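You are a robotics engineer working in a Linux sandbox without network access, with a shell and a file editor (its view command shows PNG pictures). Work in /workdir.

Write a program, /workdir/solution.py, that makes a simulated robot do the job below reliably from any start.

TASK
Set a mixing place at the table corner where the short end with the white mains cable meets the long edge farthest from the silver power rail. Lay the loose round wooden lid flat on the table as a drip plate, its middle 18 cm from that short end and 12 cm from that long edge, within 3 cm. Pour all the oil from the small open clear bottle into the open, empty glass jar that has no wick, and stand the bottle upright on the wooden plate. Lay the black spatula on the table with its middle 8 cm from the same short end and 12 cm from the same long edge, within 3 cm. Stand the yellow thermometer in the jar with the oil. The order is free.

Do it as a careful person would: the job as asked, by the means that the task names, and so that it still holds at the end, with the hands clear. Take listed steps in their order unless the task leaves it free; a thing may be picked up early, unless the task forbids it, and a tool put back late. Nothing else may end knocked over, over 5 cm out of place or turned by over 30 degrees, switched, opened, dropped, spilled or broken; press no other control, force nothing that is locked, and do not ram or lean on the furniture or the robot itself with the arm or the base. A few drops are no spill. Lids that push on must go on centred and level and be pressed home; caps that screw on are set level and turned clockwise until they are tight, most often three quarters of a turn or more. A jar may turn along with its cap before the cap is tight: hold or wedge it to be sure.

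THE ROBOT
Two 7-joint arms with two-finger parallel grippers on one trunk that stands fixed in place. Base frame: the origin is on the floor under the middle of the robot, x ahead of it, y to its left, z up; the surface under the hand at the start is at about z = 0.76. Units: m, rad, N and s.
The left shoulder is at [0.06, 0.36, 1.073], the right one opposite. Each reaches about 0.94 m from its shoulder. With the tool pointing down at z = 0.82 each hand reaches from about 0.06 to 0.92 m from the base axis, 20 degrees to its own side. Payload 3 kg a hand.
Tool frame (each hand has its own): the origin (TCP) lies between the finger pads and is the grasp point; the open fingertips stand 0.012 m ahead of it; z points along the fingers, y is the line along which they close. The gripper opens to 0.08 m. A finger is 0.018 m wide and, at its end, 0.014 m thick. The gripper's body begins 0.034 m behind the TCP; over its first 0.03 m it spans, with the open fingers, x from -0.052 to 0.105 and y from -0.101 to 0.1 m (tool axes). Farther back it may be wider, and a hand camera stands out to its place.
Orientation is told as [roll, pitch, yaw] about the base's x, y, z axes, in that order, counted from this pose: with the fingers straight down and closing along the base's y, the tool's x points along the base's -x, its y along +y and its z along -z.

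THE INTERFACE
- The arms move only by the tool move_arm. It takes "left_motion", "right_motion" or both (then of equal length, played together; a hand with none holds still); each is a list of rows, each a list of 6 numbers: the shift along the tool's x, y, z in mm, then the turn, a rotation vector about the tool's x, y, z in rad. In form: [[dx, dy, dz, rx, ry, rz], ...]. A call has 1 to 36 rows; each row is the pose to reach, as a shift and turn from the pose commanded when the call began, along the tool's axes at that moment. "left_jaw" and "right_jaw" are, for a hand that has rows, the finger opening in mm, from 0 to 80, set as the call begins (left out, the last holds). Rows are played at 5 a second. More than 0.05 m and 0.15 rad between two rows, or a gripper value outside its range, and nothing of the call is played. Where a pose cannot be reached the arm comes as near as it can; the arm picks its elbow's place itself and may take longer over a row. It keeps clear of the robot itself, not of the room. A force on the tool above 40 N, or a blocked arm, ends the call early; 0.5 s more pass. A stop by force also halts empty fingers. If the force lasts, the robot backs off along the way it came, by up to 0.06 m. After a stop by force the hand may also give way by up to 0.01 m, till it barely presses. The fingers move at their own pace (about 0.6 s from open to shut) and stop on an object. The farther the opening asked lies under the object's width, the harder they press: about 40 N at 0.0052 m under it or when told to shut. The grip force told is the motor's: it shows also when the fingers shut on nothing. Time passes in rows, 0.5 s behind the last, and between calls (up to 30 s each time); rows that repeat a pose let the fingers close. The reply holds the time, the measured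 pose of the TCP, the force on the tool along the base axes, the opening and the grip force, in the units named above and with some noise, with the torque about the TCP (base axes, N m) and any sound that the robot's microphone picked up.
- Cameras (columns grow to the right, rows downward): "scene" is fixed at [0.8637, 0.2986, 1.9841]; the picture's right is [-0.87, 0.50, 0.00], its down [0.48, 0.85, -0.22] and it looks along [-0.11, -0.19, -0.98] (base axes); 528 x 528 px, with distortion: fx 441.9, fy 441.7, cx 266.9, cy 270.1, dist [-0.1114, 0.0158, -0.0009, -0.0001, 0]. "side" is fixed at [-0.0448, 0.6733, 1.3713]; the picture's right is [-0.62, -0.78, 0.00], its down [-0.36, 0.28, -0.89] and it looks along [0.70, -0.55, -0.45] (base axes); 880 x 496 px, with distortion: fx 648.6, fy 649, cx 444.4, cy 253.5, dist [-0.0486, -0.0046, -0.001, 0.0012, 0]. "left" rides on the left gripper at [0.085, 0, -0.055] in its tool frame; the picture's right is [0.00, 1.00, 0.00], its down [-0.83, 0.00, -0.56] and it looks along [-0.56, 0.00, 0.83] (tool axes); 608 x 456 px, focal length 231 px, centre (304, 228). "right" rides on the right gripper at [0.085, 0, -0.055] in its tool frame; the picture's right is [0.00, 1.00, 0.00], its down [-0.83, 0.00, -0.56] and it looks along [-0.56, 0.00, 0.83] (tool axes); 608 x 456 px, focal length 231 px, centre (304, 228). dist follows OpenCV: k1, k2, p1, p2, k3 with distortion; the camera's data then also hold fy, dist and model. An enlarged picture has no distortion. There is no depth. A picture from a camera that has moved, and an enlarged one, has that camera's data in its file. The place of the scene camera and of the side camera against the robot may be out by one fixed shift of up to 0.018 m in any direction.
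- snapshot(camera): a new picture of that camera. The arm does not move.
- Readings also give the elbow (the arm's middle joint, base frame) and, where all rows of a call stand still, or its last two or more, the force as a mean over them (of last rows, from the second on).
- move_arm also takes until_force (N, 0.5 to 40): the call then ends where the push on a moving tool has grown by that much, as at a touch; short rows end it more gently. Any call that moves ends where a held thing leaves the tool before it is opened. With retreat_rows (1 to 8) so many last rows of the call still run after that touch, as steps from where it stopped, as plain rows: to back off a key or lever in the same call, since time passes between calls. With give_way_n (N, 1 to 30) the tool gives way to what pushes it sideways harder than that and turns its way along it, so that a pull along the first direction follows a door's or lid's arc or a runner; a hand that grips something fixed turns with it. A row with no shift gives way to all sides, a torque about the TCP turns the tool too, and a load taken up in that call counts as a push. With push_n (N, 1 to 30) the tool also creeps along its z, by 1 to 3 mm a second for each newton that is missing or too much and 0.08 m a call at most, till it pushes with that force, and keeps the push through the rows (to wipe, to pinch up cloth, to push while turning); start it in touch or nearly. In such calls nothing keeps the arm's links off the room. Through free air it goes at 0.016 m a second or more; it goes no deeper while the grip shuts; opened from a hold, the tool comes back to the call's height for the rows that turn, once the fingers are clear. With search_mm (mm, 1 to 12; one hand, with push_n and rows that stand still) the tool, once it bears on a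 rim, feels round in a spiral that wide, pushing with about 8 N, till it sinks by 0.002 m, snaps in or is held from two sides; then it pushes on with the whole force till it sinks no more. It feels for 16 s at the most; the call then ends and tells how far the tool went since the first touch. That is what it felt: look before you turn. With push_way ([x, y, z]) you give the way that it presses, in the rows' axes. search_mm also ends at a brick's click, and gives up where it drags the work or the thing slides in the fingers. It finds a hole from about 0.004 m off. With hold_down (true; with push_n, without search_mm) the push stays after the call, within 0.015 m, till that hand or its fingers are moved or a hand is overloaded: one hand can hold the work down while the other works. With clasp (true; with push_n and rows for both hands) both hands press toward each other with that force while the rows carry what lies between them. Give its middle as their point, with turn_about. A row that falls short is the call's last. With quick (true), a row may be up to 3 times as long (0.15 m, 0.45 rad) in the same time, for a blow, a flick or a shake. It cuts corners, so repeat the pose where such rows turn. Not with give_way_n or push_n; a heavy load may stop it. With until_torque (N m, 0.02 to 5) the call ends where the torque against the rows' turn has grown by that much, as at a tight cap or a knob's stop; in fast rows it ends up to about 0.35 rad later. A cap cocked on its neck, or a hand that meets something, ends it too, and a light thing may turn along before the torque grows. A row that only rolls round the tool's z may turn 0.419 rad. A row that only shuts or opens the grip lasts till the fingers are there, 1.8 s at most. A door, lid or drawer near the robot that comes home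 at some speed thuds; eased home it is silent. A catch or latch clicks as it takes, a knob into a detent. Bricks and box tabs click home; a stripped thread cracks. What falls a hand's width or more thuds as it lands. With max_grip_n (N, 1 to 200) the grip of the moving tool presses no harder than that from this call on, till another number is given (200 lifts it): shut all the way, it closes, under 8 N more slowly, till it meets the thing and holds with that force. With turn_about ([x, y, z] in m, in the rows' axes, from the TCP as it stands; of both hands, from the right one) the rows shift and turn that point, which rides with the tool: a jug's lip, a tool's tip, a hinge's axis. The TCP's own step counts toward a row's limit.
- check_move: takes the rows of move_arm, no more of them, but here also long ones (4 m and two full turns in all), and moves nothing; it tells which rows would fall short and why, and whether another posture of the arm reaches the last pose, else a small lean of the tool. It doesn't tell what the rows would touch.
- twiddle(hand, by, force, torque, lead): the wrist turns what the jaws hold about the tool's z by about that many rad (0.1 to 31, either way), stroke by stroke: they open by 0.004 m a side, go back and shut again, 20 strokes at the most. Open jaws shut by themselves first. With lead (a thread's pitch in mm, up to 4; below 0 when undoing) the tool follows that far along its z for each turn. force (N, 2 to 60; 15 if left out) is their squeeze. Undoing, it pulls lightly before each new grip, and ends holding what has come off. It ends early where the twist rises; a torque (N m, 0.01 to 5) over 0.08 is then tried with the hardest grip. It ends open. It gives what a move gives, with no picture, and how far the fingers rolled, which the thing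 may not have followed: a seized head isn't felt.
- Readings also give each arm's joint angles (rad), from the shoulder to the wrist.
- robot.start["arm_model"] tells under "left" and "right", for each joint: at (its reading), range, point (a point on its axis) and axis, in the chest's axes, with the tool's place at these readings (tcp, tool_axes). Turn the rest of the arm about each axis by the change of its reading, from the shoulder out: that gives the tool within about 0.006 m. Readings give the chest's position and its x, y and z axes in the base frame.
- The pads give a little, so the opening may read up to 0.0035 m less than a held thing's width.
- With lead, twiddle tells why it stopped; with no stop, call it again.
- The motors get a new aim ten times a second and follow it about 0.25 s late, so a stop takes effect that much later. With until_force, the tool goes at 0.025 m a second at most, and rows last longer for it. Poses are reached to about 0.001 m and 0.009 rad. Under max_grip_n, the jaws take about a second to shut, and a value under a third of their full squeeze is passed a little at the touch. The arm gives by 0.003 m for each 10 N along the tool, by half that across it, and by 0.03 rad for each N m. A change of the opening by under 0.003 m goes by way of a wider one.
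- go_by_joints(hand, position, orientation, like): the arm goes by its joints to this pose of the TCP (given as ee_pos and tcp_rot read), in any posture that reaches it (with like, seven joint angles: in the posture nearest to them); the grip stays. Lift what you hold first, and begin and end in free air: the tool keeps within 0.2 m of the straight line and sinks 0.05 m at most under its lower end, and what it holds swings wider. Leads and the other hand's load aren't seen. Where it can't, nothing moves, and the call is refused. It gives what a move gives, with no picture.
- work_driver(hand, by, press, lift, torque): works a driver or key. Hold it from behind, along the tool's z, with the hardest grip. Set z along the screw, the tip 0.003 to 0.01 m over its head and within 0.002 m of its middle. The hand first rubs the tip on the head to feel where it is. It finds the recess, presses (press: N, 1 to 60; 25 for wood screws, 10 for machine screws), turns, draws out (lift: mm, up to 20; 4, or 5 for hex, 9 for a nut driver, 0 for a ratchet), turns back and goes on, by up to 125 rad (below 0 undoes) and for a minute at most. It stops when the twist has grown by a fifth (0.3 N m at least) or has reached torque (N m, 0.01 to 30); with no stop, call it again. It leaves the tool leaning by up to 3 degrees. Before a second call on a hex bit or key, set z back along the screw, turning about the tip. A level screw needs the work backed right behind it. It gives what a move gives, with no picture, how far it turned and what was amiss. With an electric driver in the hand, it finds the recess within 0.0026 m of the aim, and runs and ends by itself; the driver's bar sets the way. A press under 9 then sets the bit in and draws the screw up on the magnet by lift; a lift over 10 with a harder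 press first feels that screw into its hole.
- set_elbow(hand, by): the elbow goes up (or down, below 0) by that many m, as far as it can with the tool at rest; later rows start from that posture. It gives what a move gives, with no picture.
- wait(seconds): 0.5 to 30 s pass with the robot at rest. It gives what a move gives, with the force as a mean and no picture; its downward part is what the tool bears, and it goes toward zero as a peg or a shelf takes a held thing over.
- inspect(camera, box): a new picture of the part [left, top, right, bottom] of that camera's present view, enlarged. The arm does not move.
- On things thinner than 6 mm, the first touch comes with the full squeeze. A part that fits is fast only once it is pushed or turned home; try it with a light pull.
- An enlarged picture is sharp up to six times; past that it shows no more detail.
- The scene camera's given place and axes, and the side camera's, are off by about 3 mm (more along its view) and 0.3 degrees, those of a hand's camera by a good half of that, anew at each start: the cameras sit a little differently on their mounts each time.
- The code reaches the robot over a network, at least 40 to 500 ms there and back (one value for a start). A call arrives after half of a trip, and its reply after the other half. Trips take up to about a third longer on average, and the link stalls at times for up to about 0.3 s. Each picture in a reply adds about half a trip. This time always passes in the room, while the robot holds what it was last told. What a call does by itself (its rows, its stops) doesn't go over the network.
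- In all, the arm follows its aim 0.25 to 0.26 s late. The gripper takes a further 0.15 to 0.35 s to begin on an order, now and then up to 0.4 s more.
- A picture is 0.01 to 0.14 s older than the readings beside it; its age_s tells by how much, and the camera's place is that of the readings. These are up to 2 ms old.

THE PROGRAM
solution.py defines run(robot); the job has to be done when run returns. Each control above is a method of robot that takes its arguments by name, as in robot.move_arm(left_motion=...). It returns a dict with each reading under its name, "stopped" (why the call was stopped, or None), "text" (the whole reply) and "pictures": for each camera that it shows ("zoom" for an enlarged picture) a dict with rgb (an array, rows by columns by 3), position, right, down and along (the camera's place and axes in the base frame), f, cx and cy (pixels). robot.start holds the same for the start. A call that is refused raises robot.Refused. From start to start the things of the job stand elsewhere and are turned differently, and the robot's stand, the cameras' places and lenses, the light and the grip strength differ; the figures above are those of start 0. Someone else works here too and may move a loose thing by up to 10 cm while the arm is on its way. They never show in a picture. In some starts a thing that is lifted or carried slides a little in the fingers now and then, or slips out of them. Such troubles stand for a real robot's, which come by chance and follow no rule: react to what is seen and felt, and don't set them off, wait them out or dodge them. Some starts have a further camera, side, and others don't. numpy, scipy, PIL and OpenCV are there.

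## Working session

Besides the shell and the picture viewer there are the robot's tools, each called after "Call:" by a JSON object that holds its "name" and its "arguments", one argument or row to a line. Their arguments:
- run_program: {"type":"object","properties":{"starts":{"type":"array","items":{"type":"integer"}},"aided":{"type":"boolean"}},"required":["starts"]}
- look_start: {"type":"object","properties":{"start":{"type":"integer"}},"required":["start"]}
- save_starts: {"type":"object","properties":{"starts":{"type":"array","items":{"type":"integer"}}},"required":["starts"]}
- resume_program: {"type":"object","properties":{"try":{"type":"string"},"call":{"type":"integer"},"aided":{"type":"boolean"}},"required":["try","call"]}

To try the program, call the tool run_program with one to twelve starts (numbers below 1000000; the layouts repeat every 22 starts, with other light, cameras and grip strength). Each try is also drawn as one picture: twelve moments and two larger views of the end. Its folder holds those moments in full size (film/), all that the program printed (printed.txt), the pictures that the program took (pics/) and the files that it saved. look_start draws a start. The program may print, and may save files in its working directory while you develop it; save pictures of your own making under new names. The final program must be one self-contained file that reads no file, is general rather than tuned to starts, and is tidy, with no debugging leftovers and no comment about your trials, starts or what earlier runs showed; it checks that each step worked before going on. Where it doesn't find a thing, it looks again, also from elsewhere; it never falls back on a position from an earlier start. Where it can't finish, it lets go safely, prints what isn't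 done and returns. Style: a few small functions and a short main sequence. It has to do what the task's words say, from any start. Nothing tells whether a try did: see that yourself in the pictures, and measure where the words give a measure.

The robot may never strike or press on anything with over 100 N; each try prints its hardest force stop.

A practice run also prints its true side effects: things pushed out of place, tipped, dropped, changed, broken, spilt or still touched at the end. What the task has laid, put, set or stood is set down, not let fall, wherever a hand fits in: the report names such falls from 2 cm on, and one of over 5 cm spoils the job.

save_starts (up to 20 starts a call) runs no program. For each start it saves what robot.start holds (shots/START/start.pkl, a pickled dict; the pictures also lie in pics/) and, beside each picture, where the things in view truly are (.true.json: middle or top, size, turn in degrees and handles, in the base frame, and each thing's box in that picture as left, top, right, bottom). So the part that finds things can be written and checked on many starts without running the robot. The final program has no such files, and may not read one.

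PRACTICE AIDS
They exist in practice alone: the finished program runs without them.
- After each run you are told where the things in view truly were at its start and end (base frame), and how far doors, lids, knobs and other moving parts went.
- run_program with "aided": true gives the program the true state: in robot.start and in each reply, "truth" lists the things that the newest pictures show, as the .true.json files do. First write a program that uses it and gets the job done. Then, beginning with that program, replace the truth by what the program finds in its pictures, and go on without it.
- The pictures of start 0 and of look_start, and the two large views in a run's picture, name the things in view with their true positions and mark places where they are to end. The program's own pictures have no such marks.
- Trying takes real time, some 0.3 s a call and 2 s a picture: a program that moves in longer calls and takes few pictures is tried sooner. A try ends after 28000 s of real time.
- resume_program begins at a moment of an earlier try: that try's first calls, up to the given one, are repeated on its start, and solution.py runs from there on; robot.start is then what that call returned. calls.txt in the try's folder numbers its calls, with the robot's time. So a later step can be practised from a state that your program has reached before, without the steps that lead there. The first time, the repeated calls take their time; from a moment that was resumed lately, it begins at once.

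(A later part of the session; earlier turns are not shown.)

Call:
{"name": "run_program", "arguments": {
  "starts": [22,23,24,25,26,27,28,29,30,31],
  "aided": true
}}

```text
start 22: the program ran to its end; ended at 243 s after 138 calls; force stops 0; side effects: none; picture: runs/018_start22/film.png
truly, at the start (base frame, m): wooden lid middle [0.643, -0.163, 0.771], turned -135.0 degrees; class table top [1.167, 0.417, 0.76], turned -135.0 degrees; oil bottle middle [0.746, 0.004, 0.805], turned -43.0 degrees; candle jar middle [0.47, 0.146, 0.8], turned 145.0 degrees; spatula middle [0.62, 0.166, 0.765], turned -45.0 degrees; thermometer middle [0.701, 0.26, 0.775], turned -135.0 degrees; jar top [0.47, 0.146, 0.77], turned 145.0 degrees; bottle stand middle [1.203, 0.217, 0.78], turned 147.0 degrees; wick tube middle [0.496, -0.243, 0.766], turned -132.0 degrees; melter lid middle [0.839, -0.065, 0.938], turned -127.0 degrees; care card middle [0.681, -0.248, 0.762], turned -43.0 degrees; laminated menu middle [0.686, -0.194, 0.761], turned -43.0 degrees; laminated guide middle [0.689, -0.195, 0.762], turned -44.0 degrees; work mat middle [0.698, -0.194, 0.76], turned -43.0 degrees; probe cap middle [0.649, 0.312, 0.766], turned -135.0 degrees; wick holder middle [0.7, -0.027, 0.762], turned -48.0 degrees
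truly, at the end (base frame, m): wooden lid middle [0.441, -0.006, 0.768], turned -140.0 degrees; class table top [1.167, 0.417, 0.76], turned -135.0 degrees; oil bottle middle [0.441, -0.006, 0.822], turned 15.0 degrees; candle jar middle [0.47, 0.146, 0.8], turned 145.0 degrees; spatula middle [0.367, -0.075, 0.764], turned -44.0 degrees; thermometer middle [0.452, 0.116, 0.831], turned -28.0 degrees; jar top [0.47, 0.146, 0.77], turned 145.0 degrees; bottle stand middle [1.203, 0.217, 0.78], turned 147.0 degrees; wick tube middle [0.496, -0.243, 0.766], turned -132.0 degrees
truly, parts that move: melter heat switch turns from 0 (shut) to 14 (open) degrees: -0 at the start, -0 to -0 on the way, -0 at the end; melter handle turns from 0 (shut) to 132 (open) degrees: 0 at the start, 0 to 0 on the way, 0 at the end; power button slides from 0 (shut) to 1 (open) mm: -0 at the start, -0 to -0 on the way, -0 at the end; unit button slides from 0 (shut) to 1 (open) mm: -0 at the start, -0 to -0 on the way, -0 at the end; melter handle turns from 0 (shut) to 132 (open) degrees: 0 at the start, 0 to 0 on the way, 0 at the end; melter handle turns from 0 (shut) to 132 (open) degrees: 0 at the start, 0 to 0 on the way, 0 at the end; melter handle turns from 0 (shut) to 132 (open) degrees: 0 at the start, 0 to 0 on the way, 0 at the end
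The mixing place is set.

start 23: the program ran to its end; ended at 242 s after 130 calls; force stops 0; side effects: none; picture: runs/018_start23/film.png
truly, at the start (base frame, m): wooden lid middle [0.714, -0.162, 0.771], turned -135.0 degrees; class table top [1.238, 0.417, 0.76], turned -135.0 degrees; oil bottle middle [0.817, 0.004, 0.805], turned -43.0 degrees; candle jar middle [0.592, 0.053, 0.8], turned -36.0 degrees; spatula middle [0.691, 0.172, 0.765], turned -45.0 degrees; thermometer middle [0.772, 0.26, 0.775], turned -135.0 degrees; jar top [0.592, 0.053, 0.77], turned -36.0 degrees; bottle stand middle [1.34, 0.192, 0.78], turned -135.0 degrees; wick tube middle [0.567, -0.243, 0.766], turned -132.0 degrees; probe cap middle [0.72, 0.312, 0.766], turned -135.0 degrees; wick sticker middle [0.715, 0.022, 0.762], turned -121.0 degrees; sticker backing middle [0.715, 0.023, 0.761], turned -121.0 degrees; laminated menu middle [0.757, -0.194, 0.761], turned -43.0 degrees; laminated guide middle [0.76, -0.195, 0.762], turned -44.0 degrees; care card middle [0.752, -0.248, 0.762], turned -43.0 degrees
truly, at the end (base frame, m): wooden lid middle [0.509, 0.0, 0.768], turned -143.0 degrees; class table top [1.238, 0.417, 0.76], turned -135.0 degrees; oil bottle middle [0.51, -0.002, 0.822], turned -2.0 degrees; candle jar middle [0.592, 0.053, 0.8], turned -36.0 degrees; spatula middle [0.436, -0.073, 0.764], turned -47.0 degrees; thermometer middle [0.587, 0.032, 0.842], turned -171.0 degrees; jar top [0.592, 0.053, 0.77], turned -36.0 degrees; bottle stand middle [1.34, 0.192, 0.78], turned -135.0 degrees
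truly, parts that move: melter handle turns from 0 (shut) to 132 (open) degrees: 0 at the start, 0 to 0 on the way, 0 at the end; melter heat switch turns from 0 (shut) to 14 (open) degrees: -0 at the start, -0 to -0 on the way, -0 at the end; power button slides from 0 (shut) to 1 (open) mm: -0 at the start, -0 to -0 on the way, -0 at the end; unit button slides from 0 (shut) to 1 (open) mm: -0 at the start, -0 to -0 on the way, -0 at the end; melter handle turns from 0 (shut) to 132 (open) degrees: 0 at the start, 0 to 0 on the way, 0 at the end; melter handle turns from 0 (shut) to 132 (open) degrees: 0 at the start, 0 to 0 on the way, 0 at the end; melter handle turns from 0 (shut) to 132 (open) degrees: 0 at the start, 0 to 0 on the way, 0 at the end
The mixing place is set.

start 24: the program ran to its end; ended at 246 s after 125 calls; force stops 0; side effects: none; picture: runs/018_start24/film.png
truly, at the start (base frame, m): wooden lid middle [0.679, -0.198, 0.771], turned -135.0 degrees; class table top [1.202, 0.381, 0.76], turned -135.0 degrees; oil bottle middle [0.781, -0.031, 0.805], turned -43.0 degrees; candle jar middle [0.54, 0.132, 0.8], turned 63.0 degrees; spatula middle [0.671, 0.139, 0.765], turned -45.0 degrees; thermometer middle [0.737, 0.225, 0.775], turned -135.0 degrees; jar top [0.54, 0.132, 0.77], turned 63.0 degrees; bottle stand middle [1.273, 0.16, 0.78], turned 134.0 degrees; probe cap middle [0.685, 0.277, 0.766], turned -135.0 degrees; wick tube middle [0.531, -0.279, 0.766], turned -132.0 degrees; melter lid middle [0.875, -0.1, 0.938], turned -127.0 degrees; wick sticker middle [0.68, -0.014, 0.762], turned -121.0 degrees; sticker backing middle [0.68, -0.013, 0.761], turned -121.0 degrees; laminated menu middle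 [0.721, -0.229, 0.761], turned -43.0 degrees; laminated guide middle [0.8, 0.261, 0.761], turned -134.0 degrees; laminated guide middle [0.725, -0.231, 0.762], turned -44.0 degrees
truly, at the end (base frame, m): wooden lid middle [0.471, -0.037, 0.768], turned -142.0 degrees; class table top [1.202, 0.381, 0.76], turned -135.0 degrees; oil bottle middle [0.478, -0.032, 0.822], turned 16.0 degrees; candle jar middle [0.54, 0.132, 0.8], turned 63.0 degrees; spatula middle [0.401, -0.106, 0.764], turned -47.0 degrees; thermometer middle [0.539, 0.109, 0.845], turned -171.0 degrees; jar top [0.54, 0.132, 0.77], turned 63.0 degrees; bottle stand middle [1.273, 0.16, 0.78], turned 134.0 degrees; wick tube middle [0.531, -0.279, 0.766], turned -132.0 degrees
truly, parts that move: melter handle turns from 0 (shut) to 132 (open) degrees: 0 at the start, 0 to 0 on the way, 0 at the end; melter heat switch turns from 0 (shut) to 14 (open) degrees: -0 at the start, -0 to -0 on the way, -0 at the end; power button slides from 0 (shut) to 1 (open) mm: -0 at the start, -0 to -0 on the way, -0 at the end; unit button slides from 0 (shut) to 1 (open) mm: -0 at the start, -0 to -0 on the way, -0 at the end; melter handle turns from 0 (shut) to 132 (open) degrees: 0 at the start, 0 to 0 on the way, 0 at the end; melter handle turns from 0 (shut) to 132 (open) degrees: 0 at the start, 0 to 0 on the way, 0 at the end; melter handle turns from 0 (shut) to 132 (open) degrees: 0 at the start, 0 to 0 on the way, 0 at the end
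The mixing place is set.

start 25: the program ran to its end; ended at 245 s after 138 calls; force stops 0; side effects: none; picture: runs/018_start25/film.png
truly, at the start (base frame, m): wooden lid middle [0.608, -0.198, 0.771], turned -135.0 degrees; class table top [1.132, 0.381, 0.76], turned -135.0 degrees; oil bottle middle [0.53, 0.073, 0.805], turned 114.0 degrees; candle jar middle [0.459, 0.127, 0.8], turned -123.0 degrees; spatula middle [0.588, 0.124, 0.765], turned -45.0 degrees; thermometer middle [0.666, 0.225, 0.775], turned -135.0 degrees; jar top [0.459, 0.127, 0.77], turned -123.0 degrees; bottle stand middle [1.234, 0.156, 0.78], turned -135.0 degrees; melter lid middle [0.804, -0.1, 0.938], turned -127.0 degrees; laminated menu middle [0.651, -0.229, 0.761], turned -43.0 degrees; wick tube middle [0.461, -0.279, 0.766], turned -132.0 degrees; laminated guide middle [0.654, -0.231, 0.762], turned -44.0 degrees; care card middle [0.646, -0.283, 0.762], turned -43.0 degrees; work mat middle [0.663, -0.23, 0.76], turned -43.0 degrees; melter handle middle [0.813, -0.031, 0.875], turned to 0.0 degrees (shut 0.0, open 132.0); wick holder middle [0.664, -0.062, 0.762], turned -48.0 degrees
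truly, at the end (base frame, m): wooden lid middle [0.404, -0.038, 0.768], turned -138.0 degrees; class table top [1.132, 0.381, 0.76], turned -135.0 degrees; oil bottle middle [0.403, -0.038, 0.822], turned 65.0 degrees; candle jar middle [0.459, 0.127, 0.8], turned -123.0 degrees; spatula middle [0.333, -0.109, 0.764], turned -83.0 degrees; thermometer middle [0.464, 0.092, 0.831], turned 6.0 degrees; jar top [0.459, 0.127, 0.77], turned -123.0 degrees; bottle stand middle [1.234, 0.156, 0.78], turned -135.0 degrees; wick tube middle [0.461, -0.279, 0.766], turned -132.0 degrees
truly, parts that move: melter handle turns from 0 (shut) to 132 (open) degrees: 0 at the start, 0 to 0 on the way, 0 at the end; melter heat switch turns from 0 (shut) to 14 (open) degrees: -0 at the start, -0 to -0 on the way, -0 at the end; power button slides from 0 (shut) to 1 (open) mm: -0 at the start, -0 to -0 on the way, -0 at the end; unit button slides from 0 (shut) to 1 (open) mm: -0 at the start, -0 to -0 on the way, -0 at the end; melter handle turns from 0 (shut) to 132 (open) degrees: 0 at the start, 0 to 0 on the way, 0 at the end; melter handle turns from 0 (shut) to 132 (open) degrees: 0 at the start, 0 to 0 on the way, 0 at the end
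The spatula has to wait: no free way to grasp the spatula.
The mixing place is set.

start 26: the program ran to its end; ended at 244 s after 137 calls; force stops 0; side effects: none; picture: runs/018_start26/film.png
truly, at the start (base frame, m): wooden lid middle [0.643, -0.163, 0.771], turned -135.0 degrees; class table top [1.167, 0.417, 0.76], turned -135.0 degrees; oil bottle middle [0.746, 0.004, 0.805], turned -43.0 degrees; candle jar middle [0.482, 0.154, 0.8], turned -11.0 degrees; spatula middle [0.606, 0.196, 0.765], turned -45.0 degrees; thermometer middle [0.701, 0.26, 0.775], turned -135.0 degrees; jar top [0.482, 0.154, 0.77], turned -11.0 degrees; bottle stand middle [1.186, 0.213, 0.78], turned 141.0 degrees; probe cap middle [0.649, 0.312, 0.766], turned -135.0 degrees; melter lid middle [0.925, 0.15, 0.938], turned 124.0 degrees; laminated guide middle [0.765, 0.297, 0.761], turned -134.0 degrees; laminated menu middle [0.768, 0.295, 0.762], turned -134.0 degrees; work mat middle [0.778, 0.283, 0.76], turned -135.0 degrees; wick tube middle [0.496, -0.243, 0.766], turned -132.0 degrees; melter lid middle [0.839, -0.065, 0.938], turned -127.0 degrees; screw lid middle [0.844, 0.073, 0.84], turned -152.0 degrees
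truly, at the end (base frame, m): wooden lid middle [0.44, -0.002, 0.768], turned -143.0 degrees; class table top [1.167, 0.417, 0.76], turned -135.0 degrees; oil bottle middle [0.44, -0.001, 0.822], turned 16.0 degrees; candle jar middle [0.482, 0.156, 0.8], turned -11.0 degrees; spatula middle [0.369, -0.073, 0.764], turned -48.0 degrees; thermometer middle [0.489, 0.136, 0.843], turned -177.0 degrees; jar top [0.482, 0.156, 0.77], turned -11.0 degrees; bottle stand middle [1.186, 0.213, 0.78], turned 141.0 degrees; wick tube middle [0.496, -0.243, 0.766], turned -132.0 degrees
truly, parts that move: melter handle turns from 0 (shut) to 132 (open) degrees: 0 at the start, 0 to 0 on the way, 0 at the end; melter heat switch turns from 0 (shut) to 14 (open) degrees: -0 at the start, -0 to -0 on the way, -0 at the end; power button slides from 0 (shut) to 1 (open) mm: -0 at the start, -0 to -0 on the way, -0 at the end; unit button slides from 0 (shut) to 1 (open) mm: -0 at the start, -0 to -0 on the way, -0 at the end; melter handle turns from 0 (shut) to 132 (open) degrees: 0 at the start, 0 to 0 on the way, 0 at the end; melter handle turns from 0 (shut) to 132 (open) degrees: 0 at the start, 0 to 0 on the way, 0 at the end; melter handle turns from 0 (shut) to 132 (open) degrees: 0 at the start, 0 to 0 on the way, 0 at the end
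The mixing place is set.

start 27: the program ran to its end; ended at 247 s after 133 calls; force stops 0; side effects: none; picture: runs/018_start27/film.png
truly, at the start (base frame, m): wooden lid middle [0.643, -0.163, 0.771], turned -135.0 degrees; class table top [1.167, 0.417, 0.76], turned -135.0 degrees; oil bottle middle [0.746, 0.004, 0.805], turned -43.0 degrees; candle jar middle [0.503, 0.149, 0.8], turned -98.0 degrees; spatula middle [0.617, 0.171, 0.765], turned -45.0 degrees; thermometer middle [0.701, 0.26, 0.775], turned -135.0 degrees; jar top [0.503, 0.149, 0.77], turned -98.0 degrees; bottle stand middle [1.215, 0.237, 0.78], turned -53.0 degrees; melter lid middle [0.839, -0.065, 0.938], turned -127.0 degrees; laminated menu middle [0.686, -0.194, 0.761], turned -43.0 degrees; laminated guide middle [0.689, -0.195, 0.762], turned -44.0 degrees; care card middle [0.681, -0.248, 0.762], turned -43.0 degrees; work mat middle [0.698, -0.194, 0.76], turned -43.0 degrees; wick tube middle [0.496, -0.243, 0.766], turned -132.0 degrees; melter handle middle [0.848, 0.005, 0.875], turned to 0.0 degrees (shut 0.0, open 132.0); melter heat switch middle [0.812, -0.101, 0.784], turned to -0.0 degrees (shut 0.0, open 14.0)
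truly, at the end (base frame, m): wooden lid middle [0.44, 0.005, 0.768], turned -140.0 degrees; class table top [1.167, 0.417, 0.76], turned -135.0 degrees; oil bottle middle [0.436, 0.001, 0.822], turned 16.0 degrees; candle jar middle [0.503, 0.149, 0.8], turned -98.0 degrees; spatula middle [0.369, -0.072, 0.764], turned -48.0 degrees; thermometer middle [0.506, 0.128, 0.843], turned -175.0 degrees; jar top [0.503, 0.149, 0.77], turned -98.0 degrees; bottle stand middle [1.215, 0.237, 0.78], turned -53.0 degrees; wick tube middle [0.496, -0.243, 0.766], turned -132.0 degrees
truly, parts that move: melter handle turns from 0 (shut) to 132 (open) degrees: 0 at the start, 0 to 0 on the way, 0 at the end; melter heat switch turns from 0 (shut) to 14 (open) degrees: -0 at the start, -0 to -0 on the way, -0 at the end; power button slides from 0 (shut) to 1 (open) mm: -0 at the start, -0 to -0 on the way, -0 at the end; unit button slides from 0 (shut) to 1 (open) mm: -0 at the start, -0 to -0 on the way, -0 at the end; melter handle turns from 0 (shut) to 132 (open) degrees: 0 at the start, 0 to 0 on the way, 0 at the end; melter handle turns from 0 (shut) to 132 (open) degrees: 0 at the start, 0 to 0 on the way, 0 at the end; melter handle turns from 0 (shut) to 132 (open) degrees: 0 at the start, 0 to 0 on the way, 0 at the end
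The mixing place is set.

start 28: the program ran to its end; ended at 297 s after 137 calls; force stops 0; side effects: none; picture: runs/018_start28/film.png
truly, at the start (base frame, m): wooden lid middle [0.643, -0.233, 0.771], turned -135.0 degrees; class table top [1.167, 0.346, 0.76], turned -135.0 degrees; oil bottle middle [0.592, 0.022, 0.805], turned 71.0 degrees; candle jar middle [0.506, 0.079, 0.8], turned -42.0 degrees; spatula middle [0.621, 0.095, 0.765], turned -45.0 degrees; thermometer middle [0.702, 0.189, 0.775], turned -135.0 degrees; jar top [0.506, 0.079, 0.77], turned -42.0 degrees; bottle stand middle [1.178, 0.171, 0.78], turned 130.0 degrees; melter lid middle [0.839, -0.136, 0.938], turned -127.0 degrees; wick tube middle [0.496, -0.314, 0.766], turned -132.0 degrees; probe cap middle [0.649, 0.242, 0.766], turned -135.0 degrees; laminated menu middle [0.686, -0.264, 0.761], turned -43.0 degrees; laminated guide middle [0.689, -0.266, 0.762], turned -44.0 degrees; work mat middle [0.698, -0.265, 0.76], turned -43.0 degrees; care card middle [0.681, -0.319, 0.762], turned -43.0 degrees; melter handle middle [0.848, -0.066, 0.875], turned to 0.0 degrees (shut 0.0, open 132.0)
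truly, at the end (base frame, m): wooden lid middle [0.443, -0.078, 0.768], turned -140.0 degrees; class table top [1.167, 0.346, 0.76], turned -135.0 degrees; oil bottle middle [0.444, -0.077, 0.822], turned 70.0 degrees; candle jar middle [0.506, 0.079, 0.8], turned -42.0 degrees; spatula middle [0.372, -0.148, 0.764], turned -82.0 degrees; thermometer middle [0.505, 0.059, 0.843], turned 177.0 degrees; jar top [0.506, 0.079, 0.77], turned -42.0 degrees; bottle stand middle [1.178, 0.171, 0.78], turned 130.0 degrees; wick tube middle [0.496, -0.314, 0.766], turned -132.0 degrees
truly, parts that move: melter handle turns from 0 (shut) to 132 (open) degrees: 0 at the start, 0 to 0 on the way, 0 at the end; melter heat switch turns from 0 (shut) to 14 (open) degrees: -0 at the start, -0 to -0 on the way, -0 at the end; power button slides from 0 (shut) to 1 (open) mm: -0 at the start, -0 to -0 on the way, -0 at the end; unit button slides from 0 (shut) to 1 (open) mm: -0 at the start, -0 to -0 on the way, -0 at the end; melter handle turns from 0 (shut) to 132 (open) degrees: 0 at the start, 0 to 0 on the way, 0 at the end; melter handle turns from 0 (shut) to 132 (open) degrees: 0 at the start, 0 to 0 on the way, 0 at the end
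The spatula has to wait: no free way to grasp the spatula.
The mixing place is set.

start 29: the program ran to its end; ended at 358 s after 199 calls; force stops 0; side effects: none; picture: runs/018_start29/film.png
truly, at the start (base frame, m): wooden lid middle [0.643, -0.163, 0.771], turned -135.0 degrees; class table top [1.167, 0.417, 0.76], turned -135.0 degrees; oil bottle middle [0.746, 0.004, 0.805], turned -43.0 degrees; candle jar middle [0.514, 0.103, 0.8], turned -4.0 degrees; spatula middle [0.637, 0.166, 0.765], turned -45.0 degrees; thermometer middle [0.701, 0.26, 0.775], turned -135.0 degrees; jar top [0.514, 0.103, 0.77], turned -4.0 degrees; bottle stand middle [1.249, 0.248, 0.78], turned -50.0 degrees; wick tube middle [0.496, -0.243, 0.766], turned -132.0 degrees; melter lid middle [0.839, -0.065, 0.938], turned -127.0 degrees; melter lid middle [0.925, 0.15, 0.938], turned 124.0 degrees; probe cap middle [0.649, 0.312, 0.766], turned -135.0 degrees
truly, at the end (base frame, m): wooden lid middle [0.432, 0.003, 0.768], turned -140.0 degrees; class table top [1.167, 0.417, 0.76], turned -135.0 degrees; oil bottle middle [0.433, 0.002, 0.822], turned 1.0 degrees; candle jar middle [0.514, 0.103, 0.8], turned -4.0 degrees; spatula middle [0.364, -0.069, 0.764], turned 134.0 degrees; thermometer middle [0.586, 0.045, 0.774], turned 30.0 degrees; jar top [0.514, 0.103, 0.77], turned -4.0 degrees; bottle stand middle [1.249, 0.248, 0.78], turned -50.0 degrees; wick tube middle [0.496, -0.243, 0.766], turned -132.0 degrees
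truly, parts that move: melter handle turns from 0 (shut) to 132 (open) degrees: 0 at the start, 0 to 0 on the way, 0 at the end; melter heat switch turns from 0 (shut) to 14 (open) degrees: -0 at the start, -0 to -0 on the way, -0 at the end; power button slides from 0 (shut) to 1 (open) mm: -0 at the start, -0 to -0 on the way, -0 at the end; unit button slides from 0 (shut) to 1 (open) mm: -0 at the start, -0 to -0 on the way, -0 at the end; melter handle turns from 0 (shut) to 132 (open) degrees: 0 at the start, 0 to 0 on the way, 0 at the end; melter handle turns from 0 (shut) to 132 (open) degrees: 0 at the start, 0 to 0 on the way, 0 at the end; melter handle turns from 0 (shut) to 132 (open) degrees: 0 at the start, 0 to 0 on the way, 0 at the end
The spatula has to wait: the fingers did not close on the spatula.
The thermometer has to wait: the thermometer is not where it was.
The thermometer has to wait: the thermometer is not where it was.
The thermometer has to wait: the thermometer is not where it was.
The thermometer has to wait: the thermometer is not where it was.
Not done: thermometer.

start 30: the program ran to its end; ended at 243 s after 131 calls; force stops 0; side effects: none; picture: runs/018_start30/film.png
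truly, at the start (base frame, m): wooden lid middle [0.643, -0.163, 0.771], turned -135.0 degrees; class table top [1.167, 0.417, 0.76], turned -135.0 degrees; oil bottle middle [0.746, 0.004, 0.805], turned -43.0 degrees; candle jar middle [0.616, 0.08, 0.8], turned 41.0 degrees; spatula middle [0.637, 0.166, 0.765], turned -45.0 degrees; thermometer middle [0.701, 0.26, 0.775], turned -135.0 degrees; jar top [0.616, 0.08, 0.77], turned 41.0 degrees; bottle stand middle [1.224, 0.209, 0.78], turned -48.0 degrees; melter lid middle [0.839, -0.065, 0.938], turned -127.0 degrees; care card middle [0.681, -0.248, 0.762], turned -43.0 degrees; laminated guide middle [0.689, -0.195, 0.762], turned -44.0 degrees; laminated menu middle [0.686, -0.194, 0.761], turned -43.0 degrees; probe cap middle [0.649, 0.312, 0.766], turned -135.0 degrees; work mat middle [0.698, -0.194, 0.76], turned -43.0 degrees; wick tube middle [0.496, -0.243, 0.766], turned -132.0 degrees; melter lid middle [0.925, 0.15, 0.938], turned 124.0 degrees
truly, at the end (base frame, m): wooden lid middle [0.439, -0.004, 0.768], turned -140.0 degrees; class table top [1.167, 0.417, 0.76], turned -135.0 degrees; oil bottle middle [0.44, -0.002, 0.822], turned 16.0 degrees; candle jar middle [0.616, 0.08, 0.8], turned 41.0 degrees; spatula middle [0.371, -0.073, 0.764], turned -43.0 degrees; thermometer middle [0.611, 0.061, 0.843], turned 171.0 degrees; jar top [0.616, 0.08, 0.77], turned 41.0 degrees; bottle stand middle [1.224, 0.209, 0.78], turned -48.0 degrees; wick tube middle [0.496, -0.243, 0.766], turned -132.0 degrees
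truly, parts that move: melter heat switch turns from 0 (shut) to 14 (open) degrees: -0 at the start, -0 to -0 on the way, -0 at the end; melter handle turns from 0 (shut) to 132 (open) degrees: 0 at the start, 0 to 0 on the way, 0 at the end; power button slides from 0 (shut) to 1 (open) mm: -0 at the start, -0 to -0 on the way, -0 at the end; melter handle turns from 0 (shut) to 132 (open) degrees: 0 at the start, 0 to 0 on the way, 0 at the end; melter handle turns from 0 (shut) to 132 (open) degrees: 0 at the start, 0 to 0 on the way, 0 at the end; melter handle turns from 0 (shut) to 132 (open) degrees: 0 at the start, 0 to 0 on the way, 0 at the end; unit button slides from 0 (shut) to 1 (open) mm: -0 at the start, -0 to -0 on the way, -0 at the end
The mixing place is set.

start 31: the program ran to its end; ended at 290 s after 151 calls; force stops 0; side effects: none; picture: runs/018_start31/film.png
truly, at the start (base frame, m): wooden lid middle [0.714, -0.163, 0.771], turned -135.0 degrees; class table top [1.238, 0.417, 0.76], turned -135.0 degrees; oil bottle middle [0.829, 0.012, 0.805], turned 142.0 degrees; candle jar middle [0.565, 0.173, 0.8], turned -105.0 degrees; spatula middle [0.708, 0.166, 0.765], turned -45.0 degrees; thermometer middle [0.772, 0.26, 0.775], turned -135.0 degrees; jar top [0.565, 0.173, 0.77], turned -105.0 degrees; bottle stand middle [1.34, 0.191, 0.78], turned -135.0 degrees; wick tube middle [0.567, -0.244, 0.766], turned -132.0 degrees
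truly, at the end (base frame, m): wooden lid middle [0.513, 0.0, 0.768], turned -128.0 degrees; class table top [1.238, 0.417, 0.76], turned -135.0 degrees; oil bottle middle [0.511, -0.006, 0.822], turned -179.0 degrees; candle jar middle [0.565, 0.173, 0.8], turned -105.0 degrees; spatula middle [0.44, -0.07, 0.764], turned -65.0 degrees; thermometer middle [0.557, 0.154, 0.842], turned 174.0 degrees; jar top [0.565, 0.173, 0.77], turned -105.0 degrees; bottle stand middle [1.34, 0.191, 0.78], turned -135.0 degrees
truly, parts that move: melter handle turns from 0 (shut) to 132 (open) degrees: 0 at the start, 0 to 0 on the way, 0 at the end; melter heat switch turns from 0 (shut) to 14 (open) degrees: -0 at the start, -0 to -0 on the way, -0 at the end; power button slides from 0 (shut) to 1 (open) mm: -0 at the start, -0 to -0 on the way, -0 at the end; unit button slides from 0 (shut) to 1 (open) mm: -0 at the start, -0 to -0 on the way, -0 at the end; melter handle turns from 0 (shut) to 132 (open) degrees: 0 at the start, 0 to 0 on the way, 0 at the end; melter handle turns from 0 (shut) to 132 (open) degrees: 0 at the start, 0 to 0 on the way, 0 at the end; melter handle turns from 0 (shut) to 132 (open) degrees: 0 at the start, 0 to 0 on the way, 0 at the end
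The spatula has to wait: the left hand did not get there: stopped in row 19 (left hand): the held thing left the tool; the commanded pose is now the measured one.
The mixing place is set.
```

```bash
cd /workdir && ls && wc -l src/*.py && python3 tools/brief.py 018_start29 | cut -c1-260 | head -150
```

```text
__pycache__
build.sh
pics
runs
scratch
shots
solution.py
src
start0
tools
view
   25 src/a_head.py
  265 src/b_motion.py
  162 src/c1_pic.py
  166 src/c2_things.py
  163 src/d_bench.py
  235 src/d_job0.py
  267 src/d_job1.py
  320 src/e_job.py
   51 src/spy.py
   70 src/z_dev.py
 1724 total
== 018_start29 
  9 lid right x0.000 yaw64 p0 [16 gap 0.0721] 
  31 spatula left x0.015 yaw-45 p15 {36 MOVED spatula [-0.02   0.022  0.   ] t4} [38 gap 0.0292] 
  38 !! TROUBLE the fingers did not close on the spatula 
  46 bottle left x0.002 yaw-192 p62 [53 gap 0.0387] [hold 1.30 0.8,-0.2,-1.5 -0.d] [hold 1.23 0.8,-0.2,-1.9 -0.d] tint0.048 [hold 1.20 0.8,-0.2,-3.4 -0.d] tint-0.003 [hold 1.18 1.1,0.,-4.1 -0.d] [84 touch z 0.8506] 
  96 spatula left x-0.030 yaw-57 p-30 [103 gap 0.0119] 
  125 thermometer left x0.000 yaw-44 p8 [132 gap 0.0447] [hold 0.94 -1.5,0.2,-1.1 1.3d] [145 touch z 0.9147] [146  heard: thud] {146 MOVED thermometer [ 0.07  -0.051 -0.078] t97} <155 thermometer d1.31 0.54 ERR112> 
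  156 thermometer right x0.000 yaw62 p16 <158 thermometer d0.35 0.47/0.29 ERR115> 
  159 !! TROUBLE the thermometer is not where it was 
  167 thermometer right x0.000 yaw62 p16 
  170 !! TROUBLE the thermometer is not where it was 
  178 thermometer right x0.000 yaw62 p16 
  181 !! TROUBLE the thermometer is not where it was 
  189 thermometer right x0.000 yaw62 p16 
  192 !! TROUBLE the thermometer is not where it was
```

```bash
cd /workdir && cat src/a_head.py src/b_motion.py
```

```text
"""Set a mixing place: drip plate, spatula, oil poured into the jar, thermometer stood in it.

A pose is (x, y, z, yaw, pitch) of the tool in the base frame. The fingers always close level;
with a positive pitch they lean towards the side of the hand camera.
A place is (x, y, z, angle) of a thing's foot. A hold is the tool's pose in the axes of the thing.
"""
import itertools
from typing import Callable, NamedTuple

import cv2
import numpy as np
from scipy.spatial.transform import Rotation

TABLE = 0.76
SAFE = TABLE + 0.27
HANDS = ("left", "right")
DOWN = np.diag([-1.0, 1.0, -1.0])
UP = np.array([0.0, 0.0, 1.0, 0.0, 0.0])
deg = np.radians


class Trouble(Exception):
    """A step did not work as planned."""


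# ---------------------------------------------------------------- geometry

def rotation(pose):
    """Tool axes (as columns) of one pose or an array of poses."""
    pose = np.asarray(pose, float)
    angles = pose[..., [4, 3]].reshape(-1, 2)
    return (Rotation.from_euler("yz", angles).as_matrix() @ DOWN).reshape(*pose.shape[:-1], 3, 3)


def heading(angle):
    return np.stack([np.cos(angle), np.sin(angle), np.zeros_like(angle)], -1)


def tool_pose(point, yaw, pitch, in_tool=(0, 0, 0)):
    """The pose that brings the tool-frame point `in_tool` to `point`."""
    pose = np.array([*point, yaw, pitch], float)
    pose[:3] -= rotation(pose) @ np.asarray(in_tool, float)
    return pose


def backed(pose, distance):
    """The pose drawn back along the fingers."""
    return tool_pose(pose[:3], pose[3], pose[4], (0, 0, distance))


def raised(pose, z):
    return pose + UP * max(0.0, z - pose[2])


def to_tool(pose, points):
    return (np.asarray(points) - pose[:3]) @ rotation(pose)


def from_tool(pose, points):
    """Tool-frame points in the base frame, for one pose or an array of poses."""
    return points @ rotation(pose).swapaxes(-1, -2) + pose[..., None, :3]


def placed(points, places):
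    """A thing's own points in the base frame, for one place or an array of places."""
    places = np.asarray(places, float)
    places = places.reshape(*places.shape[:-1], *[1] * (points.ndim - 1), 4)
    flat = (points[..., 0] + 1j * points[..., 1]) * np.exp(1j * places[..., 3])
    return np.stack([flat.real + places[..., 0], flat.imag + places[..., 1], points[..., 2] + places[..., 2]], -1)


def posed(hold, place):
    """The pose of the tool when it holds a thing at this place."""
    return np.array([*placed(hold[:3], place), hold[3] + place[3], hold[4]])


def apart(a, b):
    return np.hypot(a[..., 0] - b[..., 0], a[..., 1] - b[..., 1])


def wrapped(angle):
    return np.angle(np.exp(1j * angle))


def difference(a, b):
    """How much two places differ, a turn counted as the way that a point 5 cm out goes."""
    return apart(a, b) + 0.05 * abs(wrapped(a[3] - b[3]))


def sweep(keys, step, turn):
    """Poses along straight lines through the key poses (last axis but one)."""
    keys = np.asarray(keys, float)
    poses = []
    for k in range(1, keys.shape[-2]):
        start, change = keys[..., k - 1, :], keys[..., k, :] - keys[..., k - 1, :]
        count = int(np.ceil(max(np.linalg.norm(change[..., :3], axis=-1).max() / step,
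                                np.linalg.norm(change[..., 3:], axis=-1).max() / turn, 1)))
        poses += [start + change * i / count for i in range(1, count + 1)]
    return np.stack(poses, -2)


def box_grid(low, high, spacing):
    return np.array(list(itertools.product(*(np.linspace(a, b, int(np.ceil((b - a) / spacing)) + 1) for a, b in zip(low, high)))))


def box_points(low, high):
    """Points on the faces of a box."""
    grid = box_grid(low, high, 0.025)
    return grid[(np.isclose(grid, low) | np.isclose(grid, high)).any(1)]


CAMERA_OUTLINE = ((0.045, -0.078), (0.06, -0.072), (0.076, -0.057), (0.094, -0.046), (0.111, -0.068), (0.092, -0.08))
BODY = np.vstack([box_points((-0.021, -0.101, -0.060), (0.021, 0.101, -0.035)),
                  box_points((-0.029, -0.101, -0.105), (0.029, 0.101, -0.080)),
                  box_points((-0.052, -0.017, -0.082), (-0.030, 0.017, -0.044)),
                  box_points((0.020, -0.080, -0.140), (0.068, 0.080, -0.115)),
                  [(x, y, z) for x, z in CAMERA_OUTLINE for y in (-0.013, 0, 0.013)]])
WRIST_RADII = np.array([0.058, 0.058, 0.048, 0.06, 0.046, 0.046, 0.05])


def finger_points(gap):
    finger = np.vstack([box_points((-0.009, gap / 2, -0.007), (0.009, gap / 2 + 0.014, 0.012)),
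                        box_points((-0.010, gap / 2 + 0.01, -0.034), (0.010, gap / 2 + 0.026, -0.02))])
    return np.vstack([finger, finger * [1, -1, 1]])


def clearance(points, obstacles):
    """Distance of each point from the nearest upright cylinder (x, y, radius, top)."""
    nearest = np.full(points.shape[:-1], np.inf)
    for x, y, radius, top in obstacles:
        beside = np.hypot(points[..., 0] - x, points[..., 1] - y) - radius
        above = points[..., 2] - top
        both = (beside > 0) & (above > 0)
        nearest = np.minimum(nearest, np.where(both, np.hypot(beside, above), np.maximum(beside, above)))
    return nearest


# ---------------------------------------------------------------- arms

class Arm:
    """One arm: its model for planning and the calls that move it."""

    def __init__(self, robot, name, readings):
        self.robot, self.name, self.readings = robot, name, readings
        model = robot.start["arm_model"][name]
        chest = np.array(robot.start["chest position"])
        self.side = 1 if name == "left" else -1
        self.zero, self.limits = np.array(model["at"]), np.array(model["range"])
        self.points, self.axes = np.array(model["point"]) + chest, np.array(model["axis"])
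        self.tcp, self.tool_axes = np.array(model["tcp"]) + chest, np.array(model["tool_axes"]).T
        self.take_up_aim(0.0)
        self.first_pose = self.pose

    def read(self, what):
        return np.array(self.readings[f"{self.name}_{what}"])

    def take_up_aim(self, yaw_near):
        """Take the measured pose for the commanded one, as the robot does at a stop."""
        _, pitch, yaw = turn = self.read("tcp_rot")
        self.aim = np.array([*self.read("ee_pos"), yaw_near + wrapped(yaw - yaw_near), pitch])
        self.aim_axes = Rotation.from_euler("xyz", turn).as_matrix() @ DOWN

    @property
    def pose(self):
        return np.array([*self.read("ee_pos"), *self.aim[3:]])

    @property
    def holding(self):
        return self.read("grip_force") > 5 and self.read("finger_gap") > 0.004

    def yaws(self, point):
        """The tool yaws over `point` that the last joint allows."""
        bearing = np.arctan2(*(point[:2] - self.points[0, :2])[::-1])
        return bearing - self.side * deg(np.arange(-135, 226, 15))

    def kinematics(self, joints):
        """Joint points, joint axes, TCP and tool axes for an array of postures."""
        turn, shift = np.eye(3)[None], np.zeros((len(joints), 3))
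        points, axes = [], []
        for point, axis, angle in zip(self.points, self.axes, (joints - self.zero).T):
            points.append(turn @ point + shift)
            turn = turn @ Rotation.from_rotvec(np.outer(angle, axis)).as_matrix()
            shift = points[-1] - turn @ point
            axes.append(turn @ axis)
        return np.stack(points, 1), np.stack(axes, 1), turn @ self.tcp + shift, turn @ self.tool_axes

    def step_to(self, goals, joints):
        """Postures for poses near the given ones, the room left in their joints and the parts of their wrists."""
        goal_axes = rotation(goals)
        for _ in range(4):
            points, axes, tcp, tool = self.kinematics(joints)
            twist = Rotation.from_matrix(goal_axes @ tool.transpose(0, 2, 1)).as_rotvec()
            miss = np.hstack([goals[:, :3] - tcp, 0.3 * twist])
            jacobian = np.concatenate([np.cross(axes, tcp[:, None] - points), 0.3 * axes], 2)
            inverse = jacobian @ np.linalg.inv(jacobian.transpose(0, 2, 1) @ jacobian + 2e-4 * np.eye(6))
            drift = -0.05 * joints * [0, 0, 1, 0, 0, 0, 0]
            rest = miss - np.einsum("nji,nj->ni", jacobian, drift)
            joints = joints + np.clip(drift + np.einsum("nji,ni->nj", inverse, rest), -0.4, 0.4)
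            joints = np.clip(joints, *self.limits.T)
        room = np.minimum(joints - self.limits[:, 0], self.limits[:, 1] - joints).min(1)
        bent = np.minimum(joints[:, 3] - 0.45, joints[:, 5] + 0.05)
        room = np.where(np.linalg.norm(miss, axis=1) < 0.004, np.minimum(room, bent), -1)
        wrist, forearm, bulge = points[:, 5], points[:, 3] - points[:, 5], -self.side * 0.075 * axes[:, 5]
        parts = [wrist, wrist + bulge, wrist + bulge + 0.25 * forearm, wrist + 0.5 * forearm,
                 *(tcp - back * tool[:, :, 2] for back in (0.14, 0.19, 0.24))]
        return joints, room, np.stack(parts, 1)

    def judge(self, routes, joints, obstacles, gap, load=None):
        """How cramped each route of key poses is, and its last posture; infinite if blocked or out of reach.

        The load, as points in the tool's axes, is checked over the first five key poses.
        """
        paths = np.concatenate([routes[:, :1], sweep(routes, 0.045, 0.25)], 1)
        joints, alive = np.tile(joints, (len(paths), 1)), np.arange(len(paths))
        room, wrists = np.zeros(paths.shape[:2]), np.zeros((*paths.shape[:2], len(WRIST_RADII), 3))
        for k in range(paths.shape[1]):
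            if len(alive):
                joints[alive], room[alive, k], wrists[alive, k] = self.step_to(paths[alive, k], joints[alive])
                alive = alive[room[alive, k] > np.minimum(0.06, room[alive, 0] - 0.02)]
        cost, loaded = np.full(len(routes), np.inf), 1 + sweep(routes[:, :5], 0.045, 0.25).shape[1]
        for i in alive:
            body = from_tool(paths[i], BODY)
            free = np.min([clearance(body, obstacles).min(1), body[..., 2].min(1) - TABLE + 0.005,
                           clearance(from_tool(paths[i], finger_points(gap)), obstacles).min(1) + 0.004,
                           (np.minimum(clearance(wrists[i], obstacles), wrists[i, ..., 2] - TABLE) - WRIST_RADII).min(1)], 0)
            if load is not None:
                free[:loaded] = np.minimum(free[:loaded], clearance(from_tool(paths[i, :loaded], load), obstacles).min(1))
            if free.min() > min(0.004, free[0] - 0.002):
                cost[i] = 10 * max(0, 1 - free.min() / 0.03) ** 2 + 8 * max(0, 1 - room[i].min() / 0.5) ** 2
        travel = np.abs(np.diff(routes, axis=1))
        return cost + 0.2 * travel[..., 3].sum(1) + np.hypot(travel[..., 0], travel[..., 1]).sum(1), joints

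    def rows(self, poses):
        """The poses as shifts and turns from the commanded pose, in the tool's axes."""
        shifts = (poses[:, :3] - self.aim[:3]) @ self.aim_axes * 1000
        return np.hstack([shifts, Rotation.from_matrix(self.aim_axes.T @ rotation(poses)).as_rotvec()]).tolist()

    def reaches(self, route):
        """Whether the robot itself finds the whole route within reach."""
        rows = self.rows(sweep([self.aim, *route], 1.0, 1.0))
        return "fall short" not in self.robot.check_move(**{self.name + "_motion": rows})["text"]

    def move(self, route, step=0.035, turn=0.12, jaw=None, **options):
        """Go through the key poses. Returns why the robot stopped early, or None."""
        poses = sweep([self.aim, *route, route[-1]], step, turn)
        if jaw is not None:
            options[self.name + "_jaw"] = 1000 * jaw
        for part in np.array_split(poses, int(np.ceil(len(poses) / min(36, 3.0 / turn)))):
            reply = self.robot.move_arm(**{self.name + "_motion": self.rows(part)}, **options)
            self.readings.update(reply)
            turned = Rotation.from_matrix(DOWN @ rotation(part).swapaxes(1, 2)) * Rotation.from_euler("xyz", self.read("tcp_rot"))
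            misses = np.linalg.norm(part[:, :3] - self.read("ee_pos"), axis=1) + 0.2 * turned.magnitude()
            if reply["stopped"] or misses[-1] > 0.018:
                self.take_up_aim(part[misses.argmin(), 3])
                return reply["stopped"] or "out of reach"
            self.aim, self.aim_axes = part[-1].copy(), rotation(part[-1])
        return None

    def go(self, route, **options):
        """Go through the key poses in free air; raises Trouble unless the last one is reached."""
        stopped = self.move(route, **options)
        if stopped:
            raise Trouble(f"the {self.name} hand did not get there: {stopped}")

    def swing_to(self, pose):
        """Go to a pose high above the table by the joints, into a posture like the first one."""
        self.move([raised(self.aim, SAFE + 0.12)])
        self.readings.update(self.robot.go_by_joints(
            hand=self.name, position=pose[:3].tolist(), orientation=[0.0, pose[4], pose[3]], like=self.zero.tolist()))
        self.aim, self.aim_axes = pose.copy(), rotation(pose)

    def settle(self, pose):
        """Go to a pose close by slowly, and let later moves make up for what it is missed by."""
        self.go([pose], step=0.005)
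        self.aim[:3] = self.read("ee_pos")

    def grip(self, gap, force=200):
        """Set the fingers and return the opening that they reach."""
        self.readings.update(self.robot.move_arm(**{
            self.name + "_motion": [[0] * 6] * 7, self.name + "_jaw": 1000 * gap, "max_grip_n": force}))
        return float(self.read("finger_gap"))

    def withdraw(self, gap):
        """Open the fingers, ease them off what they held and rise."""
        self.grip(gap)
        self.move([backed(self.aim, 0.021)], step=0.003)
        away = backed(self.aim, 0.04)
        self.move([away, raised(away, SAFE)], step=0.02)
```

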